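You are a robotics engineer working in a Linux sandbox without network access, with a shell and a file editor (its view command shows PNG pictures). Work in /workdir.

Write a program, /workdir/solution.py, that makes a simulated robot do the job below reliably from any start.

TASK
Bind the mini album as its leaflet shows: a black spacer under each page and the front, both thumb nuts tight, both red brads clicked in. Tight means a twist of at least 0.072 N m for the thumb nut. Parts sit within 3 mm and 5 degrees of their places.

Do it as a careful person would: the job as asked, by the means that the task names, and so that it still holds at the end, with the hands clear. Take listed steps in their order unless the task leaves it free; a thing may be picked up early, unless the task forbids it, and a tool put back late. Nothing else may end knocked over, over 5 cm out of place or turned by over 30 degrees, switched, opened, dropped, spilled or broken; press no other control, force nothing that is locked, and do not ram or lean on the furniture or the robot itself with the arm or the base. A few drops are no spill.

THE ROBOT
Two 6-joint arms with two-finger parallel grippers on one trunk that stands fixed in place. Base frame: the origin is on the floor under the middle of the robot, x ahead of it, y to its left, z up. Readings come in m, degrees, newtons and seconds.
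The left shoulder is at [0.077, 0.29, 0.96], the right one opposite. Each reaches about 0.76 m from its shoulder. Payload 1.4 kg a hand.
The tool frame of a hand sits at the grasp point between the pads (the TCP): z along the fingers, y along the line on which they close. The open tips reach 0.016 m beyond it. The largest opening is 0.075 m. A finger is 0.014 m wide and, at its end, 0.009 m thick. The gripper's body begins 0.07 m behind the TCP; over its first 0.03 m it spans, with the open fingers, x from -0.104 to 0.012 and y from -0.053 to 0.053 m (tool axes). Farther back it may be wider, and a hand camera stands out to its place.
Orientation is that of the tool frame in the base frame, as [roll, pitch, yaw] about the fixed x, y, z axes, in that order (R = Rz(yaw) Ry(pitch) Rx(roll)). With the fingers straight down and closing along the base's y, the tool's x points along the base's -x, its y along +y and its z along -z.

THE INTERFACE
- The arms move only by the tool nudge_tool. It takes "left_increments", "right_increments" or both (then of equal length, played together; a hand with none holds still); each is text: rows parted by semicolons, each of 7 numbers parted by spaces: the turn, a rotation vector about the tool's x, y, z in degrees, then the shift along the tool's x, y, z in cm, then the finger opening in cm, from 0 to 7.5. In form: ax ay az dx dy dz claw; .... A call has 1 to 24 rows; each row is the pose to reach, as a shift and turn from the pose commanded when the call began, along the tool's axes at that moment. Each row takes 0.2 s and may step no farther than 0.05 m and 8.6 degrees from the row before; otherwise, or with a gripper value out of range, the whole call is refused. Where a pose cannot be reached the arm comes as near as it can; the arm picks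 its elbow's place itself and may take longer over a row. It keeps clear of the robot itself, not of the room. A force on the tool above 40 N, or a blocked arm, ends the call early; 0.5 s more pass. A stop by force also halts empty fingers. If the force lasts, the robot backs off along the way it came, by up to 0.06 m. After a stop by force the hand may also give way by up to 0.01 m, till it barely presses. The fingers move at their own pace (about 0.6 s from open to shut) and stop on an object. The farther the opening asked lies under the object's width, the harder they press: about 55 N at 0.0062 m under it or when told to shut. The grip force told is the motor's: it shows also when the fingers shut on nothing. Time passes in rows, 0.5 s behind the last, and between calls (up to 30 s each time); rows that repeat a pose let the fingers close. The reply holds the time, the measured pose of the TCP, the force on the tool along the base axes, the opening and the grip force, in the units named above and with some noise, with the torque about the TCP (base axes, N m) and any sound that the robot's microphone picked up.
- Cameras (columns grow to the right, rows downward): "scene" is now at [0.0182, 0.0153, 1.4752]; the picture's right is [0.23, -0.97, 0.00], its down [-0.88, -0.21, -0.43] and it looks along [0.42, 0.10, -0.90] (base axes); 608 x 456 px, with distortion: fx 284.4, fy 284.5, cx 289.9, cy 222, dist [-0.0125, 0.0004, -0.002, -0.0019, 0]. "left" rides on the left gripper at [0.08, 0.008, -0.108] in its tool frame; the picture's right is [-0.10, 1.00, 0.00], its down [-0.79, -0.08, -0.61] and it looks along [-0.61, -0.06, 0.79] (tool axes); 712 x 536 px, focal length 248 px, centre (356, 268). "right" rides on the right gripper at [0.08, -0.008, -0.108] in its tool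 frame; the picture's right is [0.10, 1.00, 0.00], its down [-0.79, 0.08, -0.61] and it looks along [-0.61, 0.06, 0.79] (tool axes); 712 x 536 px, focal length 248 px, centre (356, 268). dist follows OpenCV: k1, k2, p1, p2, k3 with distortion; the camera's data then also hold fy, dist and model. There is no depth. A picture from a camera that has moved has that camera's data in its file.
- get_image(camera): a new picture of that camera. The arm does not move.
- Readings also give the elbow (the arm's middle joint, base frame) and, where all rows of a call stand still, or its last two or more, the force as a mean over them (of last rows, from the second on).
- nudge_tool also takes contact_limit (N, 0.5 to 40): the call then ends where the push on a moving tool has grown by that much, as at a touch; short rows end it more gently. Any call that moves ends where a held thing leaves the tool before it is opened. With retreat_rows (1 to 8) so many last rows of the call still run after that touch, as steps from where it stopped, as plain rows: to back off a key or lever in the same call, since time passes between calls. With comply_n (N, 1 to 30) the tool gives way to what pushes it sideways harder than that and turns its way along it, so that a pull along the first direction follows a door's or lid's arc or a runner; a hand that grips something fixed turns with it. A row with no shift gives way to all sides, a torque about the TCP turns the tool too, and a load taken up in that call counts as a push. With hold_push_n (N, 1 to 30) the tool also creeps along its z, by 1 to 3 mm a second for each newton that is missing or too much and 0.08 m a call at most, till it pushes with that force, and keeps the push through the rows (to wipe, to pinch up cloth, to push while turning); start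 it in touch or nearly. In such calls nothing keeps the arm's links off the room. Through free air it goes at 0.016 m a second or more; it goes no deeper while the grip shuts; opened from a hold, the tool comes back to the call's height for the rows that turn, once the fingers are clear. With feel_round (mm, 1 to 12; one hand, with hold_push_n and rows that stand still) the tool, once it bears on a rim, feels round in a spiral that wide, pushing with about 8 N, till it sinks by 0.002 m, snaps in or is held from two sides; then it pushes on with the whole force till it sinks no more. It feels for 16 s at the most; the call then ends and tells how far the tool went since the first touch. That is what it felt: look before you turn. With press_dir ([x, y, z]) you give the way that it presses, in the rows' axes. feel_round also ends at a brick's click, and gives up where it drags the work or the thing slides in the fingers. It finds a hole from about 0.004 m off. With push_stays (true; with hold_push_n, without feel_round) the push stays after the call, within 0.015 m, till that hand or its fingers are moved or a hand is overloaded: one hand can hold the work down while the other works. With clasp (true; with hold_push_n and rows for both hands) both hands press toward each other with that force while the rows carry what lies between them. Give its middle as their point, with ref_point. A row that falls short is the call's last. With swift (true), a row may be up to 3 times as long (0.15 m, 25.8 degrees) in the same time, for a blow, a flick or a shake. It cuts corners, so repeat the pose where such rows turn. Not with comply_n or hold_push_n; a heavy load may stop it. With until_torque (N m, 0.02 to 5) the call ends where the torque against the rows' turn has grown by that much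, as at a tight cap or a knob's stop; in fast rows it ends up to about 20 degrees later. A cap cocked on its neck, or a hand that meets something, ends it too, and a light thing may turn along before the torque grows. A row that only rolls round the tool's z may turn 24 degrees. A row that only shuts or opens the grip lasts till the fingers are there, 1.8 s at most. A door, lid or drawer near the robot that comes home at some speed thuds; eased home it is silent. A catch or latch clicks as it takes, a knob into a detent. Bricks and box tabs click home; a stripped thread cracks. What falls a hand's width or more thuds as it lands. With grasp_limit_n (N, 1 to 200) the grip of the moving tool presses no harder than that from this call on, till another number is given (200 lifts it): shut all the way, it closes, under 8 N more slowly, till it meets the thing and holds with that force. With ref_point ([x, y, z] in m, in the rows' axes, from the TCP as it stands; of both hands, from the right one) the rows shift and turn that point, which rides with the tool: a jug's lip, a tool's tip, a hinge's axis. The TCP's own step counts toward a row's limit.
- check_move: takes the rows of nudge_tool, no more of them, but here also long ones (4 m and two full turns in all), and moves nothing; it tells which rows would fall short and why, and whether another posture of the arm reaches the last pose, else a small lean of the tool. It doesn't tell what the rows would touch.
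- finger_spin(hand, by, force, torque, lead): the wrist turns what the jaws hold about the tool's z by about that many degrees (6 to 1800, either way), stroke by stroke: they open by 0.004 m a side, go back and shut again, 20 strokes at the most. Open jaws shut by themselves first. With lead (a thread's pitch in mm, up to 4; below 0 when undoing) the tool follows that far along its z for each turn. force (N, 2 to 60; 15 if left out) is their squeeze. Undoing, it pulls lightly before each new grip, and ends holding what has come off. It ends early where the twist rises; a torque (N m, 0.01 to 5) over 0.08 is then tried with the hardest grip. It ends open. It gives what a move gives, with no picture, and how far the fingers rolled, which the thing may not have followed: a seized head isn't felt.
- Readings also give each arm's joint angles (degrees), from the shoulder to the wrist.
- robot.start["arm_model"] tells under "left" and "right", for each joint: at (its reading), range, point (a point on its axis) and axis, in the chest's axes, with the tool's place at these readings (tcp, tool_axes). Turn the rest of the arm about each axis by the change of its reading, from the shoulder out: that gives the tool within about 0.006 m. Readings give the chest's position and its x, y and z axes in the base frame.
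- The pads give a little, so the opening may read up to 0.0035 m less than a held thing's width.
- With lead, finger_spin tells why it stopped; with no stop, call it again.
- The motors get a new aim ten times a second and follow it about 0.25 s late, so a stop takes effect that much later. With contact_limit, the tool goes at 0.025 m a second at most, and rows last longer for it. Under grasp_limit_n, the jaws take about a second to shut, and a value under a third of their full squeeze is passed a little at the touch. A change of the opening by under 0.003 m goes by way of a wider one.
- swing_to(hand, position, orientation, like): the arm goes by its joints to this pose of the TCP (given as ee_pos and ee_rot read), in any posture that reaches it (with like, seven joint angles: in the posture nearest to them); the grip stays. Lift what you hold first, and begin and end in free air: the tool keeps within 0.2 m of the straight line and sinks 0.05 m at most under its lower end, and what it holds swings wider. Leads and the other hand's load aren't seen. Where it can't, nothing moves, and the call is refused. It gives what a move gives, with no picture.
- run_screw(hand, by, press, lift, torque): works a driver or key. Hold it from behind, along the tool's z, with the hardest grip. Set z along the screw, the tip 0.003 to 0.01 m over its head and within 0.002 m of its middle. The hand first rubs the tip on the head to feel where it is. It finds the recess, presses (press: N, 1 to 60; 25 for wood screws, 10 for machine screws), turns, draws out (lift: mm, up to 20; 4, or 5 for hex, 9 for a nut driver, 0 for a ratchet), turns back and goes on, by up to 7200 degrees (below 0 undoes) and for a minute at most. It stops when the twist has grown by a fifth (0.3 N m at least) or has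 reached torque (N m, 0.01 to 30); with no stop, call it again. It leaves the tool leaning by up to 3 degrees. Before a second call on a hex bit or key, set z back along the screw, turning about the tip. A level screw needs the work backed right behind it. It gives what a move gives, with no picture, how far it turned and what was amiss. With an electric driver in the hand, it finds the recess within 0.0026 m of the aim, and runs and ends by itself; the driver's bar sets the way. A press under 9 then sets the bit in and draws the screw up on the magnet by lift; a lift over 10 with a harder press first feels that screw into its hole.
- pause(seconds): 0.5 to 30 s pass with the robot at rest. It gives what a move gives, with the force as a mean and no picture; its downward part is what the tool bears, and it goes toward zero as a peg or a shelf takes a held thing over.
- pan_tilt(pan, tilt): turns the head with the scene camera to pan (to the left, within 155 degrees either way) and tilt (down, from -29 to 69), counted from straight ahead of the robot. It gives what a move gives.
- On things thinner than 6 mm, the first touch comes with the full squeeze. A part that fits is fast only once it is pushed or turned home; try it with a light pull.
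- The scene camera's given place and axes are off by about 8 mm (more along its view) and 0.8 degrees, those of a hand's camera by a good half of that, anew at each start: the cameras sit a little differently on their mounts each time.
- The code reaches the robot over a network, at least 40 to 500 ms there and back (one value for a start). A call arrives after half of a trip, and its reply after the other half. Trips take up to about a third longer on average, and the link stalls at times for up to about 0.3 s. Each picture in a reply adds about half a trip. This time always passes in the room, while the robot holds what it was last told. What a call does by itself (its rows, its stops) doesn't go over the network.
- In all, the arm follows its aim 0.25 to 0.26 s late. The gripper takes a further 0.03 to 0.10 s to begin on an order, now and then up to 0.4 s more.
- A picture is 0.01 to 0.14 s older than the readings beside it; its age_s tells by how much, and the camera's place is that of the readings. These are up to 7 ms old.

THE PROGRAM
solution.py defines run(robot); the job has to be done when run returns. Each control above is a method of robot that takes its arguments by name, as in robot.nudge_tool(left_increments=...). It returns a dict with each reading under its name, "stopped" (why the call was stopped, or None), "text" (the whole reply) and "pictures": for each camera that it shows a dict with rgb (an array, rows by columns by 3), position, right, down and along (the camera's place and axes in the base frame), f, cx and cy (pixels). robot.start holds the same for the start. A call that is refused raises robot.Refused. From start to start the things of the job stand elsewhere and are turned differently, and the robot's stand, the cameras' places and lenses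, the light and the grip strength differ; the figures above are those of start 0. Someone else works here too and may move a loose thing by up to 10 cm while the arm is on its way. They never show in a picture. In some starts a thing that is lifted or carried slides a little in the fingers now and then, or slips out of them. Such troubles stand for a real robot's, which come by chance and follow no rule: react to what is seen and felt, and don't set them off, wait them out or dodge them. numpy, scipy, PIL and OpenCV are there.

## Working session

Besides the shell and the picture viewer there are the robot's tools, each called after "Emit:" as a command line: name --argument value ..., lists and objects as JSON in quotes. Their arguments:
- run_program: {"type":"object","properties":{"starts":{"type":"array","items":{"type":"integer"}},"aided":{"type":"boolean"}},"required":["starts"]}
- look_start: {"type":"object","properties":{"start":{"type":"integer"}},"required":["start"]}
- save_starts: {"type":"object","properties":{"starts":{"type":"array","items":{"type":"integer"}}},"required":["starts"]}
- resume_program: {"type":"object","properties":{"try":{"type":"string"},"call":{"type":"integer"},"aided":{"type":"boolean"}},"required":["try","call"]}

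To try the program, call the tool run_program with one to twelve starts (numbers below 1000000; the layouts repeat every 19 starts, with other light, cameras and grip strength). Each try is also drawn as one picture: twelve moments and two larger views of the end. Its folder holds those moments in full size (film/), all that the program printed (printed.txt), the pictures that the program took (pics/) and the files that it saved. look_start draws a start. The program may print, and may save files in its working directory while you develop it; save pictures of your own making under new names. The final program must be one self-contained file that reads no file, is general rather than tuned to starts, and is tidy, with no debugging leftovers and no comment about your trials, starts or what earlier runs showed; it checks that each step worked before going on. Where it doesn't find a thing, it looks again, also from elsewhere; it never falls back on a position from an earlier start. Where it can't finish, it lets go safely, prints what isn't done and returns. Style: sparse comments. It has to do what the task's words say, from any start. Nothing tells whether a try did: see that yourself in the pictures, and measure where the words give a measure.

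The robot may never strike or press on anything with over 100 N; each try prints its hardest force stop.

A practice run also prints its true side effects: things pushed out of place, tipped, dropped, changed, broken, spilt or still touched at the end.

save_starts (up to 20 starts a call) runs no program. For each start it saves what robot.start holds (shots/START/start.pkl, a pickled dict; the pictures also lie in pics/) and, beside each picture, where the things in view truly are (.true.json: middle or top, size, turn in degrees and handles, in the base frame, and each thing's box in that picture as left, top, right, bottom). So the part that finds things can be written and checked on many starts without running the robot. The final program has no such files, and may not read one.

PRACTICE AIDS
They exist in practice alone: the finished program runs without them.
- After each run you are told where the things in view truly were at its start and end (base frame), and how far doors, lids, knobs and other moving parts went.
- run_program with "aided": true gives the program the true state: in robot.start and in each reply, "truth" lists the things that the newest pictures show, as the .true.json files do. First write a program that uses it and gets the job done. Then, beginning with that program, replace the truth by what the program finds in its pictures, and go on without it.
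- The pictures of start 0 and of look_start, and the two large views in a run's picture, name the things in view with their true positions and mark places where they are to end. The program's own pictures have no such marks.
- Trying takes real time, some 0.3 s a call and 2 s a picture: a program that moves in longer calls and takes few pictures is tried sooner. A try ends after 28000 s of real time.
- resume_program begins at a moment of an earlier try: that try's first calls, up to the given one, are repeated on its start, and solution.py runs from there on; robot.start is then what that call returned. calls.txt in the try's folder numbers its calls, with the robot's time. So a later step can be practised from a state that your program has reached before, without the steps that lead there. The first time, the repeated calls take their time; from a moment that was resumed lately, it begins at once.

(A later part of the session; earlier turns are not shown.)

```bash
cd /workdir && sed -n 1000,1480p solution.py
```

```text
        up = TIP * MM - z
        beside = (abs(y) > part.width / 2 - 3 * MM) & (abs(y) < part.opening / 2 + 8 * MM + .2 * up)
        return np.any(beside & (up > -2 * MM) & (x < 12 * MM) & (x > -12 * MM - .8 * up))

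    def hemmed(self, part, hand):
        """Whether the album leaves the fingers no room beside a fallen sheet."""
        if part.fell is None or isinstance(part, Knob):
            return False
        sides = np.outer((-1, 1), (part.width / 2 / MM + 1, part.opening / 2 / MM + 3.5)).ravel()
        tips = apply(inv(self.album) @ above(hand, BITE), np.array([(x, y, TIP) for x in (-6, 0, 6) for y in sides]) * MM)
        tips[:, :2] = abs(tips[:, :2])
        corners = np.array([(78, 44.5, -2.5), (HALF_LENGTH + 1, HALF_WIDTH + 1, self.height / MM + .5)]) * MM
        return np.any((tips[:, None] < corners).all(-1))

    def plan(self, part, start, goals):
        """The cheapest way to carry a part from start to one of the goals: cost, arm, grip and goal."""
        def ease(T):
            return min(arm.ease(above(T @ grip, h), part.opening) for h in (0, 55 * MM))

        best = None
        options = [(cost + 6 * arm.parked + 12 * sum(apart(start @ grip, T) < 10 * MM for T in part.missed), arm, grip)
                   for arm in self.arms for cost, grip in part.grips(arm.bearing(start))]
        for cost, arm, grip in sorted(options, key=lambda option: option[0]):
            if best and cost + 4 > best[0]:
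                break
            barred = any(arm is other and np.allclose(start @ grip, T, atol=.03) for other, T in part.barred)
            first = -1 if barred or self.fouls(part, start @ grip) or self.hemmed(part, start @ grip) else ease(start)
            if first < 3:
                continue
            for goal in goals:
                room = min(first, ease(goal))
                if room > 3 and (best is None or cost + 200 / room < best[0]):
                    best = cost + 200 / room, arm, grip, goal
        return best

    # ------------------------------------------------------------ finding things

    def overview(self):
        for arm in self.arms:
            self.park(arm)
        picture = self.robot.get_image(camera='scene')['pictures']['scene']
        view = View(picture, camera_of(picture))
        view.hide([shape(box(0, PLATE_EDGE / MM, -400, 400, PLATE_TOP / MM, PLATE_TOP / MM), 'black')], self.arms[0].chest, 3)
        for arm in self.arms:
            view.hide([shape(box(-110, 110, -70, 70, -250, 20), 'black')], arm.tool())
        return view

    def find_album(self):
        middle = self.arms[0].chest[:3, 3] + (.42, 0, -.2)
        for pan in (None, 0, -25, 25):
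            if pan is not None:
                self.robot.pan_tilt(pan=pan, tilt=62)
            view = self.overview().balance(middle, .25)
            starts = [search(view, back_model(), middle + (0, 0, z), .22, ALL_ROUND[::2], step=3 * MM)[0][1] for z in (-.04, 0, .04)]
            found = best_of(fit(view, back_model(), T @ flip, spread(15, 30, .3, 5), (5, 4, 3, 3, 2, 1.5))
                            for T in starts for flip in FLIPS)
            if found.score > .5:
                self.album = level(found.T[:3, 3], yaw_of(found.T))
                self.table = self.album[2, 3] - HOLDER_DEPTH * MM
                view.balance(self.album[:3, 3], .25)
                for name in ('front',) + PAGES + ('spacer', 'brad', 'nut'):
                    self.survey(view, name, self.album[:2, 3], .45, .05)
                return
        raise Trouble('the album is not in view')

    def survey(self, view, name, middle, radius, least, on_album=False):
        """Looks for the missing parts of a name in a view, on the table or else on the album."""
        missing = [part for part in self.left(name) if part.T is None]
        if not missing:
            return
        if not on_album:
            view.hide(self.album_model(), self.album)
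        for part in self.todo:
            if part.T is not None and not part.name == name == 'brad':
                view.hide(part.shapes[:1], part.T)
        shapes, count = (block_model(len(self.left(name))), 1) if name == 'brad' else (missing[0].shapes, len(missing))
        height = self.album[2, 3] + self.height + PANEL * MM if on_album else self.table + missing[0].height
        places = spot(view, shapes, np.r_[middle, height], radius, count + 3, not on_album)
        places = [(merit * .4 ** sum(apart(T, R) < 35 * MM for R in missing[0].refuted), T) for merit, T in places]
        places = sorted(places, key=lambda place: -place[0])[:count]
        places = [T for merit, T in places if merit > max(least, .4 * places[0][0])]
        if name == 'brad' and places:
            self.set_block(places[0], 8 * MM)
        for part, T in zip(missing * (name != 'brad'), sorted(places, key=lambda T: -T[0, 3])):
            if isinstance(part, Knob):
                part.put(T, 10 * MM, 3 * MM)
            else:
                part.T = part.home = level(T[:3, 3], yaw_of(T))

    def set_block(self, T, doubt):
        """Places the brads' block, and with it the brads: the nearer one first."""
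        self.block = level(T[:3, 3], yaw_of(T))
        brads = self.left('brad')
        places = [self.block @ pose((x * MM, 0, 0)) for x in (-BLOCK_X, BLOCK_X)[:len(brads)]]
        for brad, place in zip(brads, sorted(places, key=lambda T: norm(T[:2, 3] - self.arms[0].points[0, :2]))):
            brad.put(place, doubt, doubt / 2)

    def scan(self, part, middle, radius, on_album=False):
        """Looks for a missing part round a place, with the camera of the nearer hand if it gets there."""
        if part.T is not None:
            return
        for arm in sorted(self.arms, key=lambda arm: norm(middle - arm.points[0, :2])):
            bearing = arm.bearing(level((*middle, 0), 0))
            room = np.clip((norm(middle - arm.points[0, :2]) - .26) / .09, -.5, 1)
            place = np.r_[middle - .09 * room * np.array([np.cos(bearing), np.sin(bearing)]), self.table + .16]
            try:
                self.use(arm)
                arm.claw = OPEN
                view = self.hover(arm, place, bearing, 25 * DEG * max(room, 0))
            except Trouble as trouble:
                print(trouble)
                continue
            self.survey(view, part.name, middle, radius, .15, on_album)
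            return

    def find_fallen(self, sheet, turn):
        """Looks steeply down on the place where a sheet fell, and on those round it."""
        others = [part.T for part in self.left(sheet.name) if part.T is not None]
        for shift in np.array([(0, 0), (-70, 0), (0, 80), (0, -80), (70, 0)]) * MM:
            middle = level((*sheet.fell + shift, self.table + 18 * MM), 0)
            arm = min(self.arms, key=lambda arm: norm(middle[:2, 3] - arm.points[0, :2]))
            self.use(arm)
            arm.claw = OPEN
            view = self.hover(arm, middle[:3, 3] + (0, 0, .1), arm.bearing(middle) + turn, 0)
            for T in find_aslant(view, sheet.shapes, middle[:3, 3], .1):
                x, y, z = apply(inv(self.album), T[:3, 3]) / MM
                floor = self.height / MM - 1 if abs(x) < HALF_LENGTH and abs(y) < 38 else -HOLDER_DEPTH - 6
                lies = lean_of(T) < 45 * DEG and floor < z < POST + 12
                if lies and all(apart(T, other) > 14 * MM for other in others):
                    sheet.T = T
                    return

    def find(self, part, attempt):
        """Looks for a missing part where it fell or lay, on the album, and then all over the table."""
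        album = self.album[:2, 3]
        if part.fell is not None and isinstance(part, Sheet):
            return self.find_fallen(part, (0, 0, 35, -35)[attempt % 4] * DEG)
        if part.fell is not None:
            self.scan(part, part.fell, .14)
            if norm(part.fell - album) < .15 and part.name == 'nut':
                self.scan(part, album, .09, True)
        for middle in np.linspace(part.refuted[-1][:2, 3], album, 3) if part.refuted else ():
            self.scan(part, middle, .14)
        if part.T is None and len(part.refuted) < 4:
            self.survey(self.overview().balance(self.album[:3, 3], .25), part.name, album, .42, .05)
        for shift in ((.2, -.1), (0, -.2), (.1, .1), (-.1, .15), (-.05, .28), (-.13, -.1)):
            self.scan(part, album + shift, .16)

    def lose(self, part):
        part.refuted.append(part.T)
        part.T = None

    # ------------------------------------------------------------ measuring

    def calibrate(self, arm):
        """Views of the album from several sides tell the arm's errors."""
        def match(view, flip, shift):
            found = measure(view, self.album_model(), moved(self.album @ flip, shift), 50 * MM)
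            for lift in (18, -18, 36, -36):
                if found.score < GOOD + .1:
                    guess = moved(self.album @ flip, shift + (0, 0, lift * MM))
                    found = best_of([found, measure(view, self.album_model(), guess, 50 * MM)])
            return settle(view, self.album_model(), found)

        self.use(arm)
        arm.claw = OPEN
        bearing = arm.bearing(self.album)
        views = []
        for ahead, aside, height, turn, tilt in ((0, 0, 120, 0, 0), (-20, 40, 90, 75, 15), (60, 0, 95, 0, 25),
                                                 (-20, -40, 90, -75, 15), (-40, 0, 85, 0, 0)):
            place = apply(level(self.album[:3, 3], bearing), np.array([ahead, aside, height]) * MM)
            views.append(self.hover(arm, place, bearing + turn * DEG, tilt * DEG))
        flips = FLIPS[:1] if any(a.calibrated for a in self.arms) else FLIPS
        first = best_of(match(views[0], flip, np.zeros(3)) for flip in flips)
        shift = (first.T - self.album)[:3, 3] * (first.score > GOOD)
        if first.score > GOOD + .15:
            flips = [flip for flip in flips if abs(wrap(yaw_of(first.T) - yaw_of(self.album @ flip))) < 90 * DEG]
        trials = [[match(view, flip, shift) for view in views] for flip in flips]
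        side = int(np.argmax([sum(f.score for f in fits) for fits in trials]))
        good = [(view, found) for view, found in zip(views, trials[side]) if found.score > GOOD]
        if len(good) < 3 or not arm.seat_camera(views):
            return
        self.album = self.album @ flips[side]
        for view, found in good:
            arm.forget(0)
            arm.learn(view, found, self.album)
        arm.calibrated, arm.grey = True, np.median([view.grey for view in views], axis=0)

    def sight_album(self, arm, view):
        model = self.album_model()
        found = settle(view, model, fit(view, model, self.album, spread(3, 3, .3, .4), (7, 5, 4, 3, 2, 1.5)))
        if found.score < GOOD and found.seen > 200:
            found = best_of([found, settle(view, model, measure(view, model, self.album, 15 * MM, 4))])
        good = found.score > GOOD - .1 and (found.seen > 200 or norm((found.T - self.album)[:3, 3]) < 4 * MM)
        if good:
            arm.learn(view, found, self.album)
        return good

    def recognise(self, view, shapes, guess, tries):
        """The true pose of a long part near the guess, sought within growing radii, turns and other heights."""
        for radius, turn, lift in tries:
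            flips = FLIPS if radius else FLIPS[:1]
            found = best_of(measure(view, shapes, above(guess @ flip, lift * MM), radius * MM, turn) for flip in flips)
            if found.score > GOOD and found.seen > 80 and agreement(view, shapes, found.T) > .6:
                return settle(view, shapes, found).T
        return None

    def sight(self, arm, sheet, tries):
        view = arm.look(self.table)
        if self.height and apart(sheet.T, self.album) > 70 * MM:
            view.hide(self.album_model(), self.album)
        found = self.recognise(view, sheet.shapes, sheet.T, tries)
        if found is not None:
            flipped = sheet.strip and abs(wrap(yaw_of(found) - yaw_of(sheet.T))) > 90 * DEG
            sheet.T = found @ HALF_TURN if flipped else found
        return found is not None

    def sight_held(self, arm, part):
        """Measures how the part sits in the fingers, and gives the view with the part masked."""
        view = arm.look(self.table)
        if abs(arm.width - part.width) > 5 * MM:
            raise Trouble('the %s is not in the fingers' % part.name)
        guess = arm.tool() @ arm.held
        if isinstance(part, Knob):
            sunk, _ = lock_on(view, part.shapes, guess, upward(-7 * MM, 3 * MM))
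            found = fit(view, part.shapes, sunk, spread(.1, 1, .3, .1), (3, 2, 1.5))
            slip = found.T[2, 3] - guess[2, 3]
            if abs(slip) > MM:
                arm.held = inv(arm.tool()) @ above(guess, slip)
        else:
            found = measure(view, part.shapes, guess)
            for x, angle in ((0, 6), (0, -6), (6, 0), (-6, 0), (0, 14), (0, -14), (12, 0), (-12, 0)):
                if found.score < GOOD + .05:
                    found = best_of([found, measure(view, part.shapes, guess @ pose((x * MM, 0, 0), (0, angle * DEG, 0)))])
            if found.score < GOOD - .1:
                raise Trouble('the %s is not seen in the fingers' % part.name)
            arm.held = inv(arm.tool()) @ found.T
        view.hide(part.shapes, found.T)
        return view

    def check(self, arm, part):
        return self.sight_album(arm, self.sight_held(arm, part))

    # ------------------------------------------------------------ handling

    def reach(self, arm, target, across, below, over):
        def there():
            off = (arm.tool() - target)[:3, 3]
            return norm(off[:2]) < across and -below < off[2] < over

        arm.go(target, tries=8, until=there)
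        arm.relax()

    def seize(self, arm, part, target=None):
        """Shuts the fingers on a part, anew if the hand has crept up or down from its target meanwhile."""
        for again in range(4):
            if again:
                arm.grip(part.opening)
                self.reach(arm, target, 1.5 * MM, MM, MM)
            arm.grip(0, 50)
            if part.name == 'spacer' and EMPTY < arm.width < ON_EDGE:
                arm.held = inv(arm.tool()) @ part.T
                raise Trouble('the spacer has turned on edge')
            if abs(arm.width - part.width) > 4 * MM:
                arm.grip(part.opening)
                return False
            if target is None or abs((arm.tool() - target)[2, 3]) < 2.2 * MM:
                break
        arm.held = inv(arm.tool()) @ part.T
        arm.held[1, 3] -= apply(arm.held, part.middle)[1]
        return True

    def lift(self, arm):
        arm.go(above(arm.tool(), 12 * MM), tries=1, pace=8 * MM)

    def let_go(self, arm, part):
        if part.name != 'nut' or part.arm is None:
            arm.relax()
        arm.grip(arm.width + 10.4 * MM)
        arm.held = None
        arm.go(above(arm.tool(), 25 * MM), tries=1, pace=12 * MM)

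    def lay_down(self, arm, part, goal):
        self.travel(arm, arm.drawn_in(above(goal @ inv(arm.held), 12 * MM)))
        with suppress(Trouble):
            self.sight_held(arm, part)
        hand = arm.drawn_in(goal @ inv(arm.held))
        self.reach(arm, hand, 2 * MM, 2 * MM, MM)
        part.T = hand @ arm.held
        self.let_go(arm, part)

    def topple(self, arm, sheet):
        """Lets go of a sheet that has turned on edge in the fingers, over the rails and so far aslant that it falls flat."""
        poses = (sheet.home @ flip @ pose(turn=(lean * DEG, 0, 0)) for flip in FLIPS for lean in (-30, 30))
        hand = arm.drawn_in(max((above(T @ inv(arm.held), 7 * MM) for T in poses), key=arm.ease))
        self.travel(arm, arm.drawn_in(above(hand, 12 * MM)))
        self.reach(arm, hand, 2 * MM, 2 * MM, 2 * MM)
        self.let_go(arm, sheet)
        sheet.T, sheet.fell = None, sheet.home[:2, 3]

    def feel(self, arm, contact, attempt, swing, force, ease_off=True):
        """One try at feeling a thing in; each attempt sways in another way."""
        sway = self.album[:3, :2].T[::1 if attempt % 2 else -1] * swing * (1, .7, 1.25)[attempt % 3]
        arm.feel(contact, sway, force, attempt * np.array([2.4, 3.9]), ease_off)

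    # ------------------------------------------------------------ the sheets

    def approach(self, arm, sheet, grip):
        """Brings the open fingers close over a sheet; False if it does not lie as it was thought to."""
        self.use(arm)
        arm.claw = sheet.opening
        self.travel(arm, arm.drawn_in(above(sheet.T @ grip, 45 * MM)))
        before = sheet.T
        tries = ((22, 12, 0), (0, 0, 0), (22, 12, -14), (22, 12, 18), (130, 90, 0), (130, 90, -14))
        if not self.sight(arm, sheet, tries[:6 if sheet.fell is None else 4]):
            sheet.barred += [(arm, sheet.T @ grip)] * (sheet.fell is not None)
            self.lose(sheet)
            return False
        hand = sheet.T @ grip
        if apart(before, sheet.T) > 30 * MM or abs(wrap(yaw_of(before) - yaw_of(sheet.T))) > 15 * DEG:
            return False
        if arm.ease(hand, sheet.opening) < 1 or sheet.fell is not None and (
                self.hanging(sheet) or self.fouls(sheet, hand) or self.hemmed(sheet, hand)):
            return False
        arm.go(above(hand, 14 * MM), 2 * MM, tries=2)
        before = sheet.T
        return self.sight(arm, sheet, ((0, 0, 0), (12, 8, 0))) and apart(before, sheet.T) < 8 * MM

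    def touch_down(self, arm, sheet, hand):
        """Lowers the fingertips beside a sheet until they meet what it lies on."""
        self.reach(arm, above(hand, BITE), 2 * MM, 2 * MM, 2 * MM)
        if (arm.tool() - hand)[2, 3] > BITE + 5 * MM:
            raise Trouble('something is in the way of the fingers')
        arm.press(above(hand, BITE - max(sheet.thickness, sheet.middle[2])), 1.5)

    def take(self, arm, sheet, grip):
        try:
            if not self.approach(arm, sheet, grip):
                return False
            hand, low = sheet.T @ grip, sheet.T[2, 3] < self.table + 8 * MM or sheet.fell is not None
            sheet.missed.append(hand)
            if low:
                self.touch_down(arm, sheet, hand)
            else:
                self.reach(arm, hand, 2.5 * MM, 1.5 * MM, MM)
            if self.seize(arm, sheet, None if low else hand):
                sheet.missed = []
            return not sheet.missed
        except Trouble:
            sheet.barred.append((arm, sheet.T @ grip))
            if arm.reply['stopped']:
                self.lose(sheet)
            raise

    def drag(self, sheet):
        """Draws a sheet a little way along, with the fingertips on top of it."""
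        at_album = np.all(abs(apply(inv(self.album), sheet.T[:3, 3])[:2]) < (.115, .075))
        shift = ((sheet.home if at_album else self.album) - sheet.T)[:3, 3] * (1, 1, 0)
        shift *= 24 * MM / norm(shift)
        sheet.hold(0, 4, sheet.top)
        way = self.plan(sheet, sheet.T, [moved(sheet.T, shift)])
        if way is None:
            self.lose(sheet)
            raise Trouble('the %s lies out of reach' % sheet.name)
        _, arm, grip, _ = way
        if self.approach(arm, sheet, grip):
            top = above(sheet.T @ grip, BITE)
            self.reach(arm, above(top, 3 * MM), 2 * MM, 2 * MM, 2 * MM)
            arm.play(between(arm.tool(), top, 6) + between(top, moved(top, shift), 16), np.minimum(np.arange(22) * .6, 3.5))
            arm.relax()
            self.lift(arm)
            sheet.T, sheet.fell, sheet.missed = None, sheet.T[:2, 3], []

    def bring_home(self, sheet):
        """Lays a fallen sheet back on the rails. A page is best taken by its raised picture, which needs no room."""
        holds = [(PANEL_WIDTH, 9, sheet.top)] * (sheet.name in PAGES) + [(sheet.breadth, 9)]
        spare = [T for T in self.vacant if not sheet.strip]
        for hold, places in product(holds[len(sheet.missed) // 2:], ([sheet.home], spare)):
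            sheet.hold(*hold)
            way = self.plan(sheet, sheet.T, [T @ flip for T in places for flip in FLIPS])
            if way:
                _, arm, grip, goal = way
                if self.take(arm, sheet, grip):
                    sheet.T, sheet.fell = goal, None
                    self.lift(arm)
                    self.lay_down(arm, sheet, goal)
                return
        self.drag(sheet)

    def hole_offsets(self, arm, sheet):
        """From the posts' tips to the underside of the holes."""
        holes = apply(inv(self.album) @ arm.tool() @ arm.held, sheet.holes)
        return holes[np.argsort(holes[:, 0])] - np.array([(s * HOLE_X, HOLE_Y, POST) for s in (-1, 1)]) * MM

    def thread(self, arm, sheet, goal):
        """Lowers a sheet over the posts' tips, past their shoulders and down to the stack."""
        def hand(depth, aside=(0, 0)):
            return moved(goal, self.album[:3, :3] @ (*aside, POST * MM - self.height - depth)) @ inv(arm.held)

        if not sheet.hangs_over(goal):
            self.travel(arm, hand(-14 * MM, (0, (-12 if sheet.strip else -22) * MM)))
            self.check(arm, sheet)
            arm.go(hand(-4 * MM), tries=1, pace=15 * MM)
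        self.check(arm, sheet)
        floor = self.album[2, 3] + self.height + (PANEL * MM if sheet.strip else 0) + 1.2 * MM
        trim, along = np.zeros((2, 2))
        force, deepest, stalled = 2.2, -1.0, 0
        for attempt in range(30):
            off = self.hole_offsets(arm, sheet)
            depth, aside = -off[:, 2].mean(), off[:, :2].mean(0)
            on_tips = depth < .8 * MM
            bottom = min(POST * MM - self.height, lowest(hand(0)) - floor)
            stalled += 1
            if depth > 2.5 * MM and abs(off[:, :2]).max() < 4.5 * MM:
                sheet.T = arm.tool() @ arm.held
            if depth > deepest + 2 * MM:
                force, deepest, stalled = 2.2, depth, 0
            elif arm.reply[arm.side + '_wrist_force'][2] < 4:
                force = min(force + .7, 4 if on_tips else 6)
            yielding = aside - aside.clip(-2 * MM, 2 * MM)
            if abs(off[:, :2] * (on_tips, 1)).max() > 4.5 * MM and off[:, 2].min() < MM:
                arm.go(above(arm.tool(), 5 * MM - off[:, 2].min()), tries=1, pace=8 * MM)
                deepest = -1.0
            elif on_tips and stalled > 11:
                raise Trouble('the %s does not find the posts' % sheet.name)
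            elif on_tips:
                trim = np.clip(trim - .4 * (aside - along) * (attempt > 0 and depth > -3 * MM), -2 * MM, 2 * MM)
                along = np.array([(0, 0, 0, -2.5, 0, 2.5)[stalled % 6] * MM, 0])
                self.feel(arm, hand(-MM, trim + along), attempt, 2.5 * MM, force)
            elif stalled > (4 if depth > min(bottom - 4 * MM, SHOULDER + 6 * MM) else len(PROBES) - 1):
                break
            elif depth < min(SHOULDER + 2.3 * MM, bottom):
                sink = np.clip(SHOULDER, depth, depth + 4 * MM) if stalled < 2 else depth - MM
                contact = hand(sink, yielding + PROBES[stalled])
                self.feel(arm, contact, attempt, 2.5 * MM, force, depth < SHOULDER + MM)
            elif depth < bottom - 2.5 * MM:
                arm.press(hand(bottom, yielding), force - 2.2, 10)
            else:
                break
            self.check(arm, sheet)
        else:
            raise Trouble('the %s does not go down the posts' % sheet.name)
        self.let_go(arm, sheet)

    def seated(self, arm, sheet, goal):
        """Sees whether a sheet that was let go lies in its place."""
        view = arm.look(self.table)
        found = fit(view, sheet.shapes, goal, spread(1, 3, 2, .5), (8, 6, 4, 3, 2, 1.5))
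        for lift, angle in ((6, 0), (4, 5), (4, -5), (14, 0), (POST - SHOULDER / MM - self.height / MM, 0)):
            if found.score < GOOD + .1:
                guess = above(goal, lift * MM) @ pose(turn=(0, angle * DEG, 0))
                other = fit(view, sheet.shapes, guess, spread(1, 5, 3, .5), (8, 6, 4, 3, 2, 1.5))
                found = other if other.score > found.score + .08 else found
        relative = inv(view.camera) @ found.T
        view.hide(sheet.shapes, found.T)
        self.sight_album(arm, view)
        sheet.T = view.camera @ relative
        return found.score < GOOD or sheet.lies_at(goal)

    def seats(self, sheet):
        seat = self.album @ self.seat(sheet)
        return [seat, seat @ HALF_TURN] if sheet.strip else [seat]

    def hanging(self, sheet):
        return [goal for goal in self.seats(sheet) if sheet.hangs_over(goal)]

    def route(self, sheet):
        """The way to the posts, or else to a place on the rails from which there is a good one; and which of the two."""
        way = self.plan(sheet, sheet.T, self.hanging(sheet) or self.seats(sheet))
        if way is None or way[0] > 50 and not self.hanging(sheet):
            stops = [T @ flip for T in self.vacant if .05 < apart(T, sheet.T) < .15 for flip in FLIPS]
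            onward = [self.plan(sheet, T, self.seats(sheet)) for T in stops]
            detour = self.plan(sheet, sheet.T, [T for T, then in zip(stops, onward) if then and then[0] < 50])
            if detour:
                return detour, False
        if way is None:
            self.lose(sheet)
            raise Trouble('the %s lies out of reach' % sheet.name)
        return way, True

    def bind(self, sheet):
```

```bash
cd /workdir && sed -n 1480,1930p solution.py
```

```text
    def bind(self, sheet):
        hanging = self.hanging(sheet)
        if hanging and sheet.lies_at(hanging[0]):
            return True
        if sheet.fell is not None and not hanging and (apart(sheet.T, sheet.home) > 15 * MM or lean_of(sheet.T) > 5 * DEG):
            self.bring_home(sheet)
            return False
        sheet.fell = None
        sheet.hold(sheet.breadth)
        (_, arm, grip, goal), direct = self.route(sheet)
        if not self.take(arm, sheet, grip):
            return False
        if not hanging:
            sheet.home = sheet.T
            self.vacant += [sheet.T] * (direct and not sheet.strip)
            self.lift(arm)
        if not direct:
            self.lay_down(arm, sheet, goal)
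            return False
        self.thread(arm, sheet, goal)
        return self.seated(arm, sheet, goal)

    # ------------------------------------------------------------ the back in its holder

    def find_back(self, arm, turn):
        """The pose of the back with all that lies on it, measured apart from the holder; None if that fails."""
        holder, *stack = self.album_model()
        top = pose((0, 0, self.height))
        stack = placed(stack, inv(top))
        bearing = arm.bearing(self.album) + turn
        arm.claw = OPEN
        view = self.hover(arm, apply(level(self.album[:3, 3], bearing), (25 * MM, 0, 95 * MM + self.height)), bearing, 0)
        found = best_of(measure(view, stack, self.album @ top, radius * MM, 24) for radius in (0, 12, 35))
        found = settle(view, stack, found)
        relative = inv(view.camera) @ found.T @ inv(top)
        view.hide(stack, found.T)
        base = settle(view, [holder], measure(view, [holder], self.album))
        if min(found.score, base.score) < GOOD:
            return None
        arm.learn(view, base, self.album)
        return view.camera @ relative

    def shift_back(self, arm, back, goal, attempt):
        """Lifts the back a little by one of its posts, and feels it in at the goal."""
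        point = np.array([HOLE_X * (-1) ** attempt, HOLE_Y, max(self.height / MM + 4, POST - 18)]) * MM
        heading = arm.bearing(self.album) - yaw_of(self.album)
        here, there = (level(apply(T, point), yaw_of(T)) @ grip_pose(0, heading, 0, 0) for T in (back, goal))
        arm.claw = 20 * MM
        self.travel(arm, above(here, 24 * MM))
        self.reach(arm, here, 1.5 * MM, 1.5 * MM, 1.5 * MM)
        arm.grip(0, 25)
        if arm.width > 1.5 * MM:
            there = there @ pose((inv(here) @ arm.tool())[:3, 3] * (1, 0, 1))
            arm.go(above(arm.tool(), 5 * MM), tries=1, pace=5 * MM)
            arm.go(above(there, 4 * MM), 1.5 * MM, pace=5 * MM, tries=3)
            self.feel(arm, there, attempt, 1.5 * MM, 1.5)
            arm.relax()
        arm.grip(20 * MM)
        arm.go(above(arm.tool(), 25 * MM), tries=1, pace=12 * MM)

    def true_up(self):
        """Sees to it that the back lies between the holder's corners."""
        arm = self.arms[0]
        self.use(arm)
        feet = np.array([(s * HOLE_X, HOLE_Y, 0) for s in (-1, 1)]) * MM
        for attempt, turn in enumerate((0, 0, -50, 0, 50, 0)):
            back = self.find_back(arm, turn * DEG)
            if back is None:
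                continue
            aside = norm((apply(back, feet) - apply(self.album, feet))[:, :2], axis=1).max()
            if aside < 2.8 * MM or aside + np.clip((back - self.album)[2, 3], 0, 2 * MM) < 4.4 * MM:
                break
            self.shift_back(arm, back, self.album, attempt)
        self.shaken = False

    # ------------------------------------------------------------ nuts and brads

    def look_past(self, arm, knob):
        """A view that shows a knob on the album, with the arm's errors checked against the album."""
        view = arm.look(self.table)
        hidden = view.hidden.copy()
        view.hide(knob.shapes, knob.T, 5)
        self.sight_album(arm, view)
        view.hidden = hidden
        return view

    def sight_knob(self, arm, knob, radius=0.0):
        """Refines a knob's place by one more view; a view tells its direction well and its distance poorly."""
        on_album = apart(knob.T, self.album) < 60 * MM
        view = self.look_past(arm, knob) if on_album else arm.look(self.table)
        if not on_album:
            view.hide(self.album_model(), self.album)
        if knob.name == 'brad' and radius and not on_album:
            tries = ((25, 12, 0), (25, 12, -10), (25, 12, 10), (120, 90, 0))
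            block = self.recognise(view, block_model(len(self.left('brad'))), self.block, tries)
            if block is None:
                return False
            self.set_block(block, 2 * MM)
        elif radius:
            knob.T, _ = lock_on(view, knob.shapes, knob.T, sideways(radius))
        if on_album:
            guess, share = lock_on(view, knob.shapes, knob.T, sideways(6 * MM))
            found = fit(view, knob.shapes, guess, spread(2, .1, .3, .1), (3, 3, 2, 1.5))
        else:
            found, share = gauge(view, knob.shapes, knob.T)
        if found.score < .5 or share < .35:
            return False
        ray = found.T[:3, 3] + (0, 0, 6 * MM) - view.camera[:3, 3]
        noise = np.outer(ray, ray) * (.018 if found.score > .8 else .04) ** 2 + np.eye(3) * (.3 * MM) ** 2
        doubt = knob.doubt + np.diag([1, 1, 0] if on_album else [.4, .4, .4]) ** 2 * MM ** 2
        gain = doubt @ inv(doubt + noise)
        knob.T, knob.doubt = moved(knob.T, gain @ (found.T - knob.T)[:3, 3]), doubt - gain @ doubt
        return True

    def take_knob(self, arm, knob, grip):
        self.use(arm)
        arm.claw = knob.opening
        knob.put(knob.T, 10 * MM, (.1 if knob.upright else 5) * MM)
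        for height, radius in ((45, 28), (18, 0), (7, 0))[knob.upright:]:
            self.travel(arm, above(knob.T @ grip, height * MM))
            before = knob.T
            if not self.sight_knob(arm, knob, radius * MM):
                self.lose(knob)
                return False
            if apart(before, knob.T) > 30 * MM or arm.ease(knob.T @ grip, knob.opening) < 0:
                return False
        self.reach(arm, knob.T @ grip, 1.2 * MM, MM, MM)
        self.sight_knob(arm, knob)
        if not knob.upright:
            ray = (arm.tool() @ arm.mount - knob.T)[:3, 3]
            knob.T = moved(knob.T, (0, 6, -4, 10)[knob.misses % 4] * MM * ray / norm(ray))
        if arm.miss(knob.T @ grip) > 1.6 * MM:
            self.reach(arm, knob.T @ grip, 1.2 * MM, MM, MM)
        got = self.seize(arm, knob, knob.T @ grip)
        knob.misses += not got
        return got

    def tow(self, arm, brad, other):
        """Draws the block nearer by the brad in the fingers, if the other one stands too far out."""
        inward = arm.inward(other.T)
        hand = other.T @ grip_pose(3 * MM, arm.bearing(other.T), 50 * DEG, other.clear)
        for shift in np.arange(0, 45, 5) * MM:
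            if min(arm.ease(moved(hand, shift * inward + (0, 0, h)), other.opening) for h in (0, 55 * MM)) > 3:
                break
        if shift > 10 * MM:
            before = arm.tool()
            arm.play([before] * 4 + between(before, moved(before, shift * inward), 16), np.r_[1, 2, np.full(18, 3)])
            arm.relax()
            way = (arm.tool() - before)[:3, 3] * (1, 1, 0)
            self.block, brad.T, other.T = (moved(T, way) for T in (self.block, brad.T, other.T))

    def fetch(self, knob, place):
        """Picks a knob up so that it can be set on a place; gives the arm and the knob's pose there."""
        way = self.plan(knob, knob.T, [level(place[:3, 3], turn * DEG) for turn in (0, 30, -30)])
        if way is None:
            way = self.plan(knob, moved(knob.T, (-20 * MM, 0, 0)), [level(place[:3, 3], 0)])
        if way is None:
            self.lose(knob)
            raise Trouble('the %s lies out of reach' % knob.name)
        _, arm, grip, goal = way
        try:
            if not self.take_knob(arm, knob, grip):
                return None
        except Trouble:
            if arm.held is None:
                self.lose(knob)
            raise
        if knob.name == 'brad' and len(self.left('brad')) > 1:
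            other = self.left('brad')[1]
            self.tow(arm, knob, other)
            if apart(self.block @ pose((-BLOCK_X * MM, 0, 0)), other.T) > BLOCK_X * MM:
                self.block = self.block @ HALF_TURN
        self.lift(arm)
        return arm, goal

    def offset(self, arm, goal):
        return (arm.tool() @ arm.held - goal)[:3, 3]

    def enter(self, arm, knob, goal, rim, swing):
        """Feels a knob onto its post or into its hole; it is in when it lies clearly lower than when set beside."""
        beside = moved(goal, -5.5 * MM * np.sign(knob.place[0]) * self.album[:3, 0])
        self.travel(arm, above(beside, rim + 10 * MM) @ inv(arm.held))
        self.check(arm, knob)
        arm.go(above(beside, rim + 3 * MM) @ inv(arm.held), tries=1)
        arm.clicked = False
        arm.press(above(beside, rim) @ inv(arm.held), 2.6)
        self.check(arm, knob)
        ahead = (arm.tool() @ (-1, 0, 1, 0))[:3] * (1, 1, 0)
        top, sunk, trim = arm.read[2, 3], 0.0, np.zeros(3)
        for attempt, aside in enumerate((0, 0, 1.5, -1.5, 0, 3, -3, 1.5, 0, -1.5, 4.5, -4.5)):
            aside = (aside + 1.2 * (not knob.upright)) * MM * ahead / norm(ahead)
            contact = moved(goal @ inv(arm.held), trim + aside)
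            contact[2, 3] = arm.tool()[2, 3] + sunk
            self.feel(arm, contact, attempt, swing, 2.4)
            for least in (.8 * MM, 1.5 * MM, np.inf):
                self.check(arm, knob)
                off = self.offset(arm, goal) * (1, 1, 0)
                top = max(top, arm.read[2, 3])
                sunk = top - arm.read[2, 3]
                if arm.clicked or sunk > 2.1 * MM and norm(off) < 5 * MM:
                    return True
                if sunk < least:
                    break
                self.feel(arm, above(arm.tool(), -.5 * MM), attempt, .4 * swing, 3.5, False)
            trim = np.clip(trim - .5 * (off - aside), -4 * MM, 4 * MM)
        arm.go(above(arm.tool(), 10 * MM), tries=1, pace=8 * MM)
        return False

    def set_in(self, arm, knob, goal, rim, swing):
        if not any(self.enter(arm, knob, goal, rim, swing) for _ in range(3)):
            raise Trouble('the %s does not find its way in' % knob.name)

    def start_nut(self, nut):
        """Sets a nut on its post with the fingers upright; gives the arm, which still holds it."""
        label = self.album @ pose((.4 * nut.place[0], -7 * MM, self.height))
        nut.upright = bool(apart(nut.T, label) < 25 * MM)
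        got = self.fetch(nut, label)
        if not got:
            return None
        arm, goal = got
        if not nut.upright or arm.width > nut.width - .4 * MM:
            self.travel(arm, above(goal, 12 * MM) @ inv(arm.held))
            self.check(arm, nut)
            arm.go(above(goal, 3 * MM) @ inv(arm.held), 1.5 * MM)
            self.check(arm, nut)
            arm.press(goal @ inv(arm.held), 1, 6)
            nut.put(level(np.r_[(arm.tool() @ arm.held)[:2, 3], label[2, 3]], 0), 2 * MM, .1 * MM)
            self.let_go(arm, nut)
            return None
        seat = self.album @ self.seat(nut)
        heading = yaw_of(inv(arm.held)) + np.pi
        goal = level(seat[:3, 3], arm.bearing(seat) + REACH - heading)
        self.set_in(arm, nut, goal, self.album[2, 3] + POST * MM - seat[2, 3], 2 * MM)
        return arm

    def post(self, arm, seat, heading):
        """A nut's seat, turned to a heading that counts from the arm's bearing."""
        return level(seat[:3, 3], arm.bearing(seat) + heading)

    def heading(self, arm, seat):
        return wrap(yaw_of(arm.tool()) + np.pi - arm.bearing(seat))

    def turn(self, arm, nut, seat, angle, rows, trim, force=1.3):
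        """Turns the nut in the fingers clockwise, bearing down on it; tells by how much the wrist stays behind."""
        begin = self.heading(arm, seat)
        grip = inv(self.post(arm, seat, begin)) @ arm.tool()
        angle = min(angle, begin + REACH)
        speeds = np.r_[0, .4, .8, np.ones(rows - 5), .6, .2]
        path = [moved(self.post(arm, seat, begin - t * angle) @ grip, t * trim) for t in np.cumsum(speeds) / speeds.sum()]
        try:
            arm.play(path, force, swift=True)
        finally:
            nut.turned += begin - self.heading(arm, seat)
        trim[:2] += .6 * (arm.tool() - path[-1])[:2, 3].clip(-3 * MM, 3 * MM)
        trim[:2] = trim[:2].clip(-4 * MM, 4 * MM)
        return self.heading(arm, seat) - begin + angle

    def tighten(self, arm, nut, seat):
        """A stroke in short steps with a firm grip; True as soon as the nut withstands the wrist."""
        arm.grip(0, 42)
        tight = False
        while not tight and self.heading(arm, seat) > 8 * DEG - REACH:
            behind = self.turn(arm, nut, seat, 18 * DEG, 7, np.zeros(3), 4)
            torque = arm.reply[arm.side + '_wrist_torque'][2]
            tight = torque > TIGHT - .015 and torque + behind * STIFFNESS[5] > 2 * TIGHT
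        arm.play([arm.tool()] * 4, 1.3)
        return tight

    def turn_back(self, arm, nut, seat, trim):
        """Rolls the open fingers back round the nut, and tells how high it stands."""
        begin = self.heading(arm, seat)
        speeds = np.r_[.3, np.ones(10), .5, .15]
        heights = np.r_[np.full(10, 8), 7, 6, 5.5] * MM
        arm.play([moved(self.post(arm, seat, begin + t * (REACH - begin)) @ grip_pose(0, 0, 0, h), t * trim)
                  for t, h in zip(np.cumsum(speeds) / speeds.sum(), heights)], swift=True)
        height = self.knob_height(arm, nut, seat)
        target = self.post(arm, seat, REACH) @ grip_pose(0, 0, 0, 5.5 * MM)
        off = (arm.tool() - target)[:3, 3]
        trim -= .3 * off.clip(-3 * MM, 3 * MM)
        if norm(off[:2]) > 2 * MM or abs(off[2]) > 2.5 * MM:
            self.reach(arm, target, 2 * MM, 2.5 * MM, 2.5 * MM)
        return height

    def knob_height(self, arm, knob, seat):
        """How far a knob at its place stands over the front; None if it is not there."""
        view = self.look_past(arm, knob)
        guess, share = lock_on(view, knob.shapes, seat, upward(-2 * MM, 11 * MM))
        found = fit(view, knob.shapes, guess, spread(.15, 1, .3, .1), (3, 2, 1.5))
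        if share < .6:
            return None
        knob.T = above(seat, found.T[2, 3] - seat[2, 3])
        return knob.T[2, 3] - seat[2, 3]

    def screw_on(self, nut):
        seat = self.album @ self.seat(nut)
        forth, back = np.zeros((2, 3))
        if nut.arm is None:
            arm = nut.arm = self.start_nut(nut)
            if not arm:
                return False
            nut.T, nut.turned = above(seat, self.offset(arm, seat)[2]), 0.0
            arm.held = None
            self.turn(arm, nut, seat, 2 * REACH, 22, forth)
        else:
            arm = nut.arm
            self.use(arm)
            self.travel(arm, self.post(arm, seat, REACH) @ grip_pose(0, 0, 0, 25 * MM))
            self.knob_height(arm, nut, seat)
        for _ in range(18):
            arm.grip(nut.opening)
            if self.turn_back(arm, nut, seat, back) is None:
                nut.arm = None
                self.lose(nut)
                raise Trouble('the nut is not on its post')
            if nut.turned < THREAD - 2 * REACH - 30 * DEG:
                arm.grip(0, 14)
                self.turn(arm, nut, seat, 2 * REACH, 20, forth)
            elif self.tighten(arm, nut, seat):
                self.let_go(arm, nut)
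                height = self.knob_height(arm, nut, seat)
                return nut.turned > THREAD - 90 * DEG or height is not None and height < 2.5 * MM
        raise Trouble('the nut does not get tight')

    def push_home(self, arm, brad, seat):
        """Presses on a brad that stands in its hole, with the shut fingertips."""
        top = self.post(arm, seat, 0) @ grip_pose(0, 0, 0, BRAD_HEIGHT * MM)
        self.use(arm)
        arm.grip(0, 10)
        self.travel(arm, above(top, 18 * MM))
        if self.knob_height(arm, brad, seat) is None:
            brad.arm = None
            self.lose(brad)
            raise Trouble('the brad is not in its hole')
        self.reach(arm, above(top, 6 * MM), 1.5 * MM, 2 * MM, 2 * MM)
        for force in (5, 9):
            if not arm.clicked:
                arm.press(top, force)
        arm.relax()
        arm.go(above(top, 18 * MM), tries=1, pace=12 * MM)
        height = self.knob_height(arm, brad, seat)
        return arm.clicked or height is not None and height < 2 * MM

    def click_in(self, brad):
        seat = self.album @ self.seat(brad)
        if brad.arm is None:
            got = self.fetch(brad, seat)
            if not got:
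                return False
            arm, goal = got
            self.set_in(arm, brad, goal, PIN * MM, 2.5 * MM)
            brad.arm = arm
            brad.put(seat, .3 * MM, 2 * MM)
            for force in (3, 5.5):
                if not arm.clicked:
                    arm.press(goal @ inv(arm.held), force)
            self.let_go(arm, brad)
        return brad.arm.clicked or self.push_home(brad.arm, brad, seat)

    # ------------------------------------------------------------ the whole

    def put_back(self, arm, part):
        if arm.width < EMPTY:
            part.T, part.fell, arm.held = None, (arm.tool() @ arm.held)[:2, 3], None
        elif arm.width < ON_EDGE and isinstance(part, Sheet):
            self.topple(arm, part)
        elif apart(part.T, self.album @ self.seat(part)) < 5 * MM:
            self.let_go(arm, part)
        else:
            arm.rise(self.album[2, 3] + 68 * MM)
            self.lay_down(arm, part, part.T)

    def recover(self, part):
        """Puts back what is still in the fingers, and lifts the hands clear."""
        for arm in self.arms:
            if arm.parked:
                continue
            arm.grip(max(part.opening, 20 * MM) if arm.held is None else 0)
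            if arm.held is not None:
                self.put_back(arm, part)
            arm.rise(self.album[2, 3] + 80 * MM)

    def fit_part(self, part):
        step = dict(nut=self.screw_on, brad=self.click_in).get(part.name, self.bind)
        troubled, unfound = False, 0
        for attempt in range(24):
            try:
                if troubled:
                    self.recover(part)
                    troubled = False
                if part.T is None:
                    self.find(part, attempt)
                unfound += part.T is None
                if unfound > 4:
                    break
                if part.T is None:
                    continue
                if self.shaken and part.fell is None and apart(part.T, self.album) > .1 and not self.capped():
                    self.true_up()
                if step(part):
                    return
            except Trouble as trouble:
                print(trouble)
                troubled = self.shaken = True
        raise Trouble('the %s is not fitted' % part.name)

    def work(self):
        self.find_album()
        for arm in reversed(self.arms):
            for _ in range(3):
                try:
                    if not arm.calibrated:
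                        self.calibrate(arm)
                except Trouble as trouble:
                    print(trouble)
            if not arm.calibrated:
                raise Trouble('the %s camera does not make out the album' % arm.side)
        while self.todo:
            part = self.todo[0]
            self.fit_part(part)
            part.seat = self.seat(part)
            self.height += part.thickness if isinstance(part, Sheet) else 0
            self.done.append(self.todo.pop(0))

    def withdraw(self):
        """Puts down what is still held, and takes the hands away."""
        for arm, attempt in product(self.arms, range(4)):
            try:
                if self.todo and self.album is not None and not arm.parked and attempt < 2:
                    self.recover(self.todo[0])
                if arm.held is not None:
                    arm.press(arm.tool(), 2)
                    self.let_go(arm, self.todo[0])
                self.park(arm)
            except Trouble as trouble:
                print(trouble)


def run(robot):
    job = Job(robot)
    try:
        job.work()
    except Trouble as trouble:
        print(trouble)
    job.withdraw()
    print('Not done: ' + ', '.join(part.name for part in job.todo) if job.todo else 'The album is bound.')
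```

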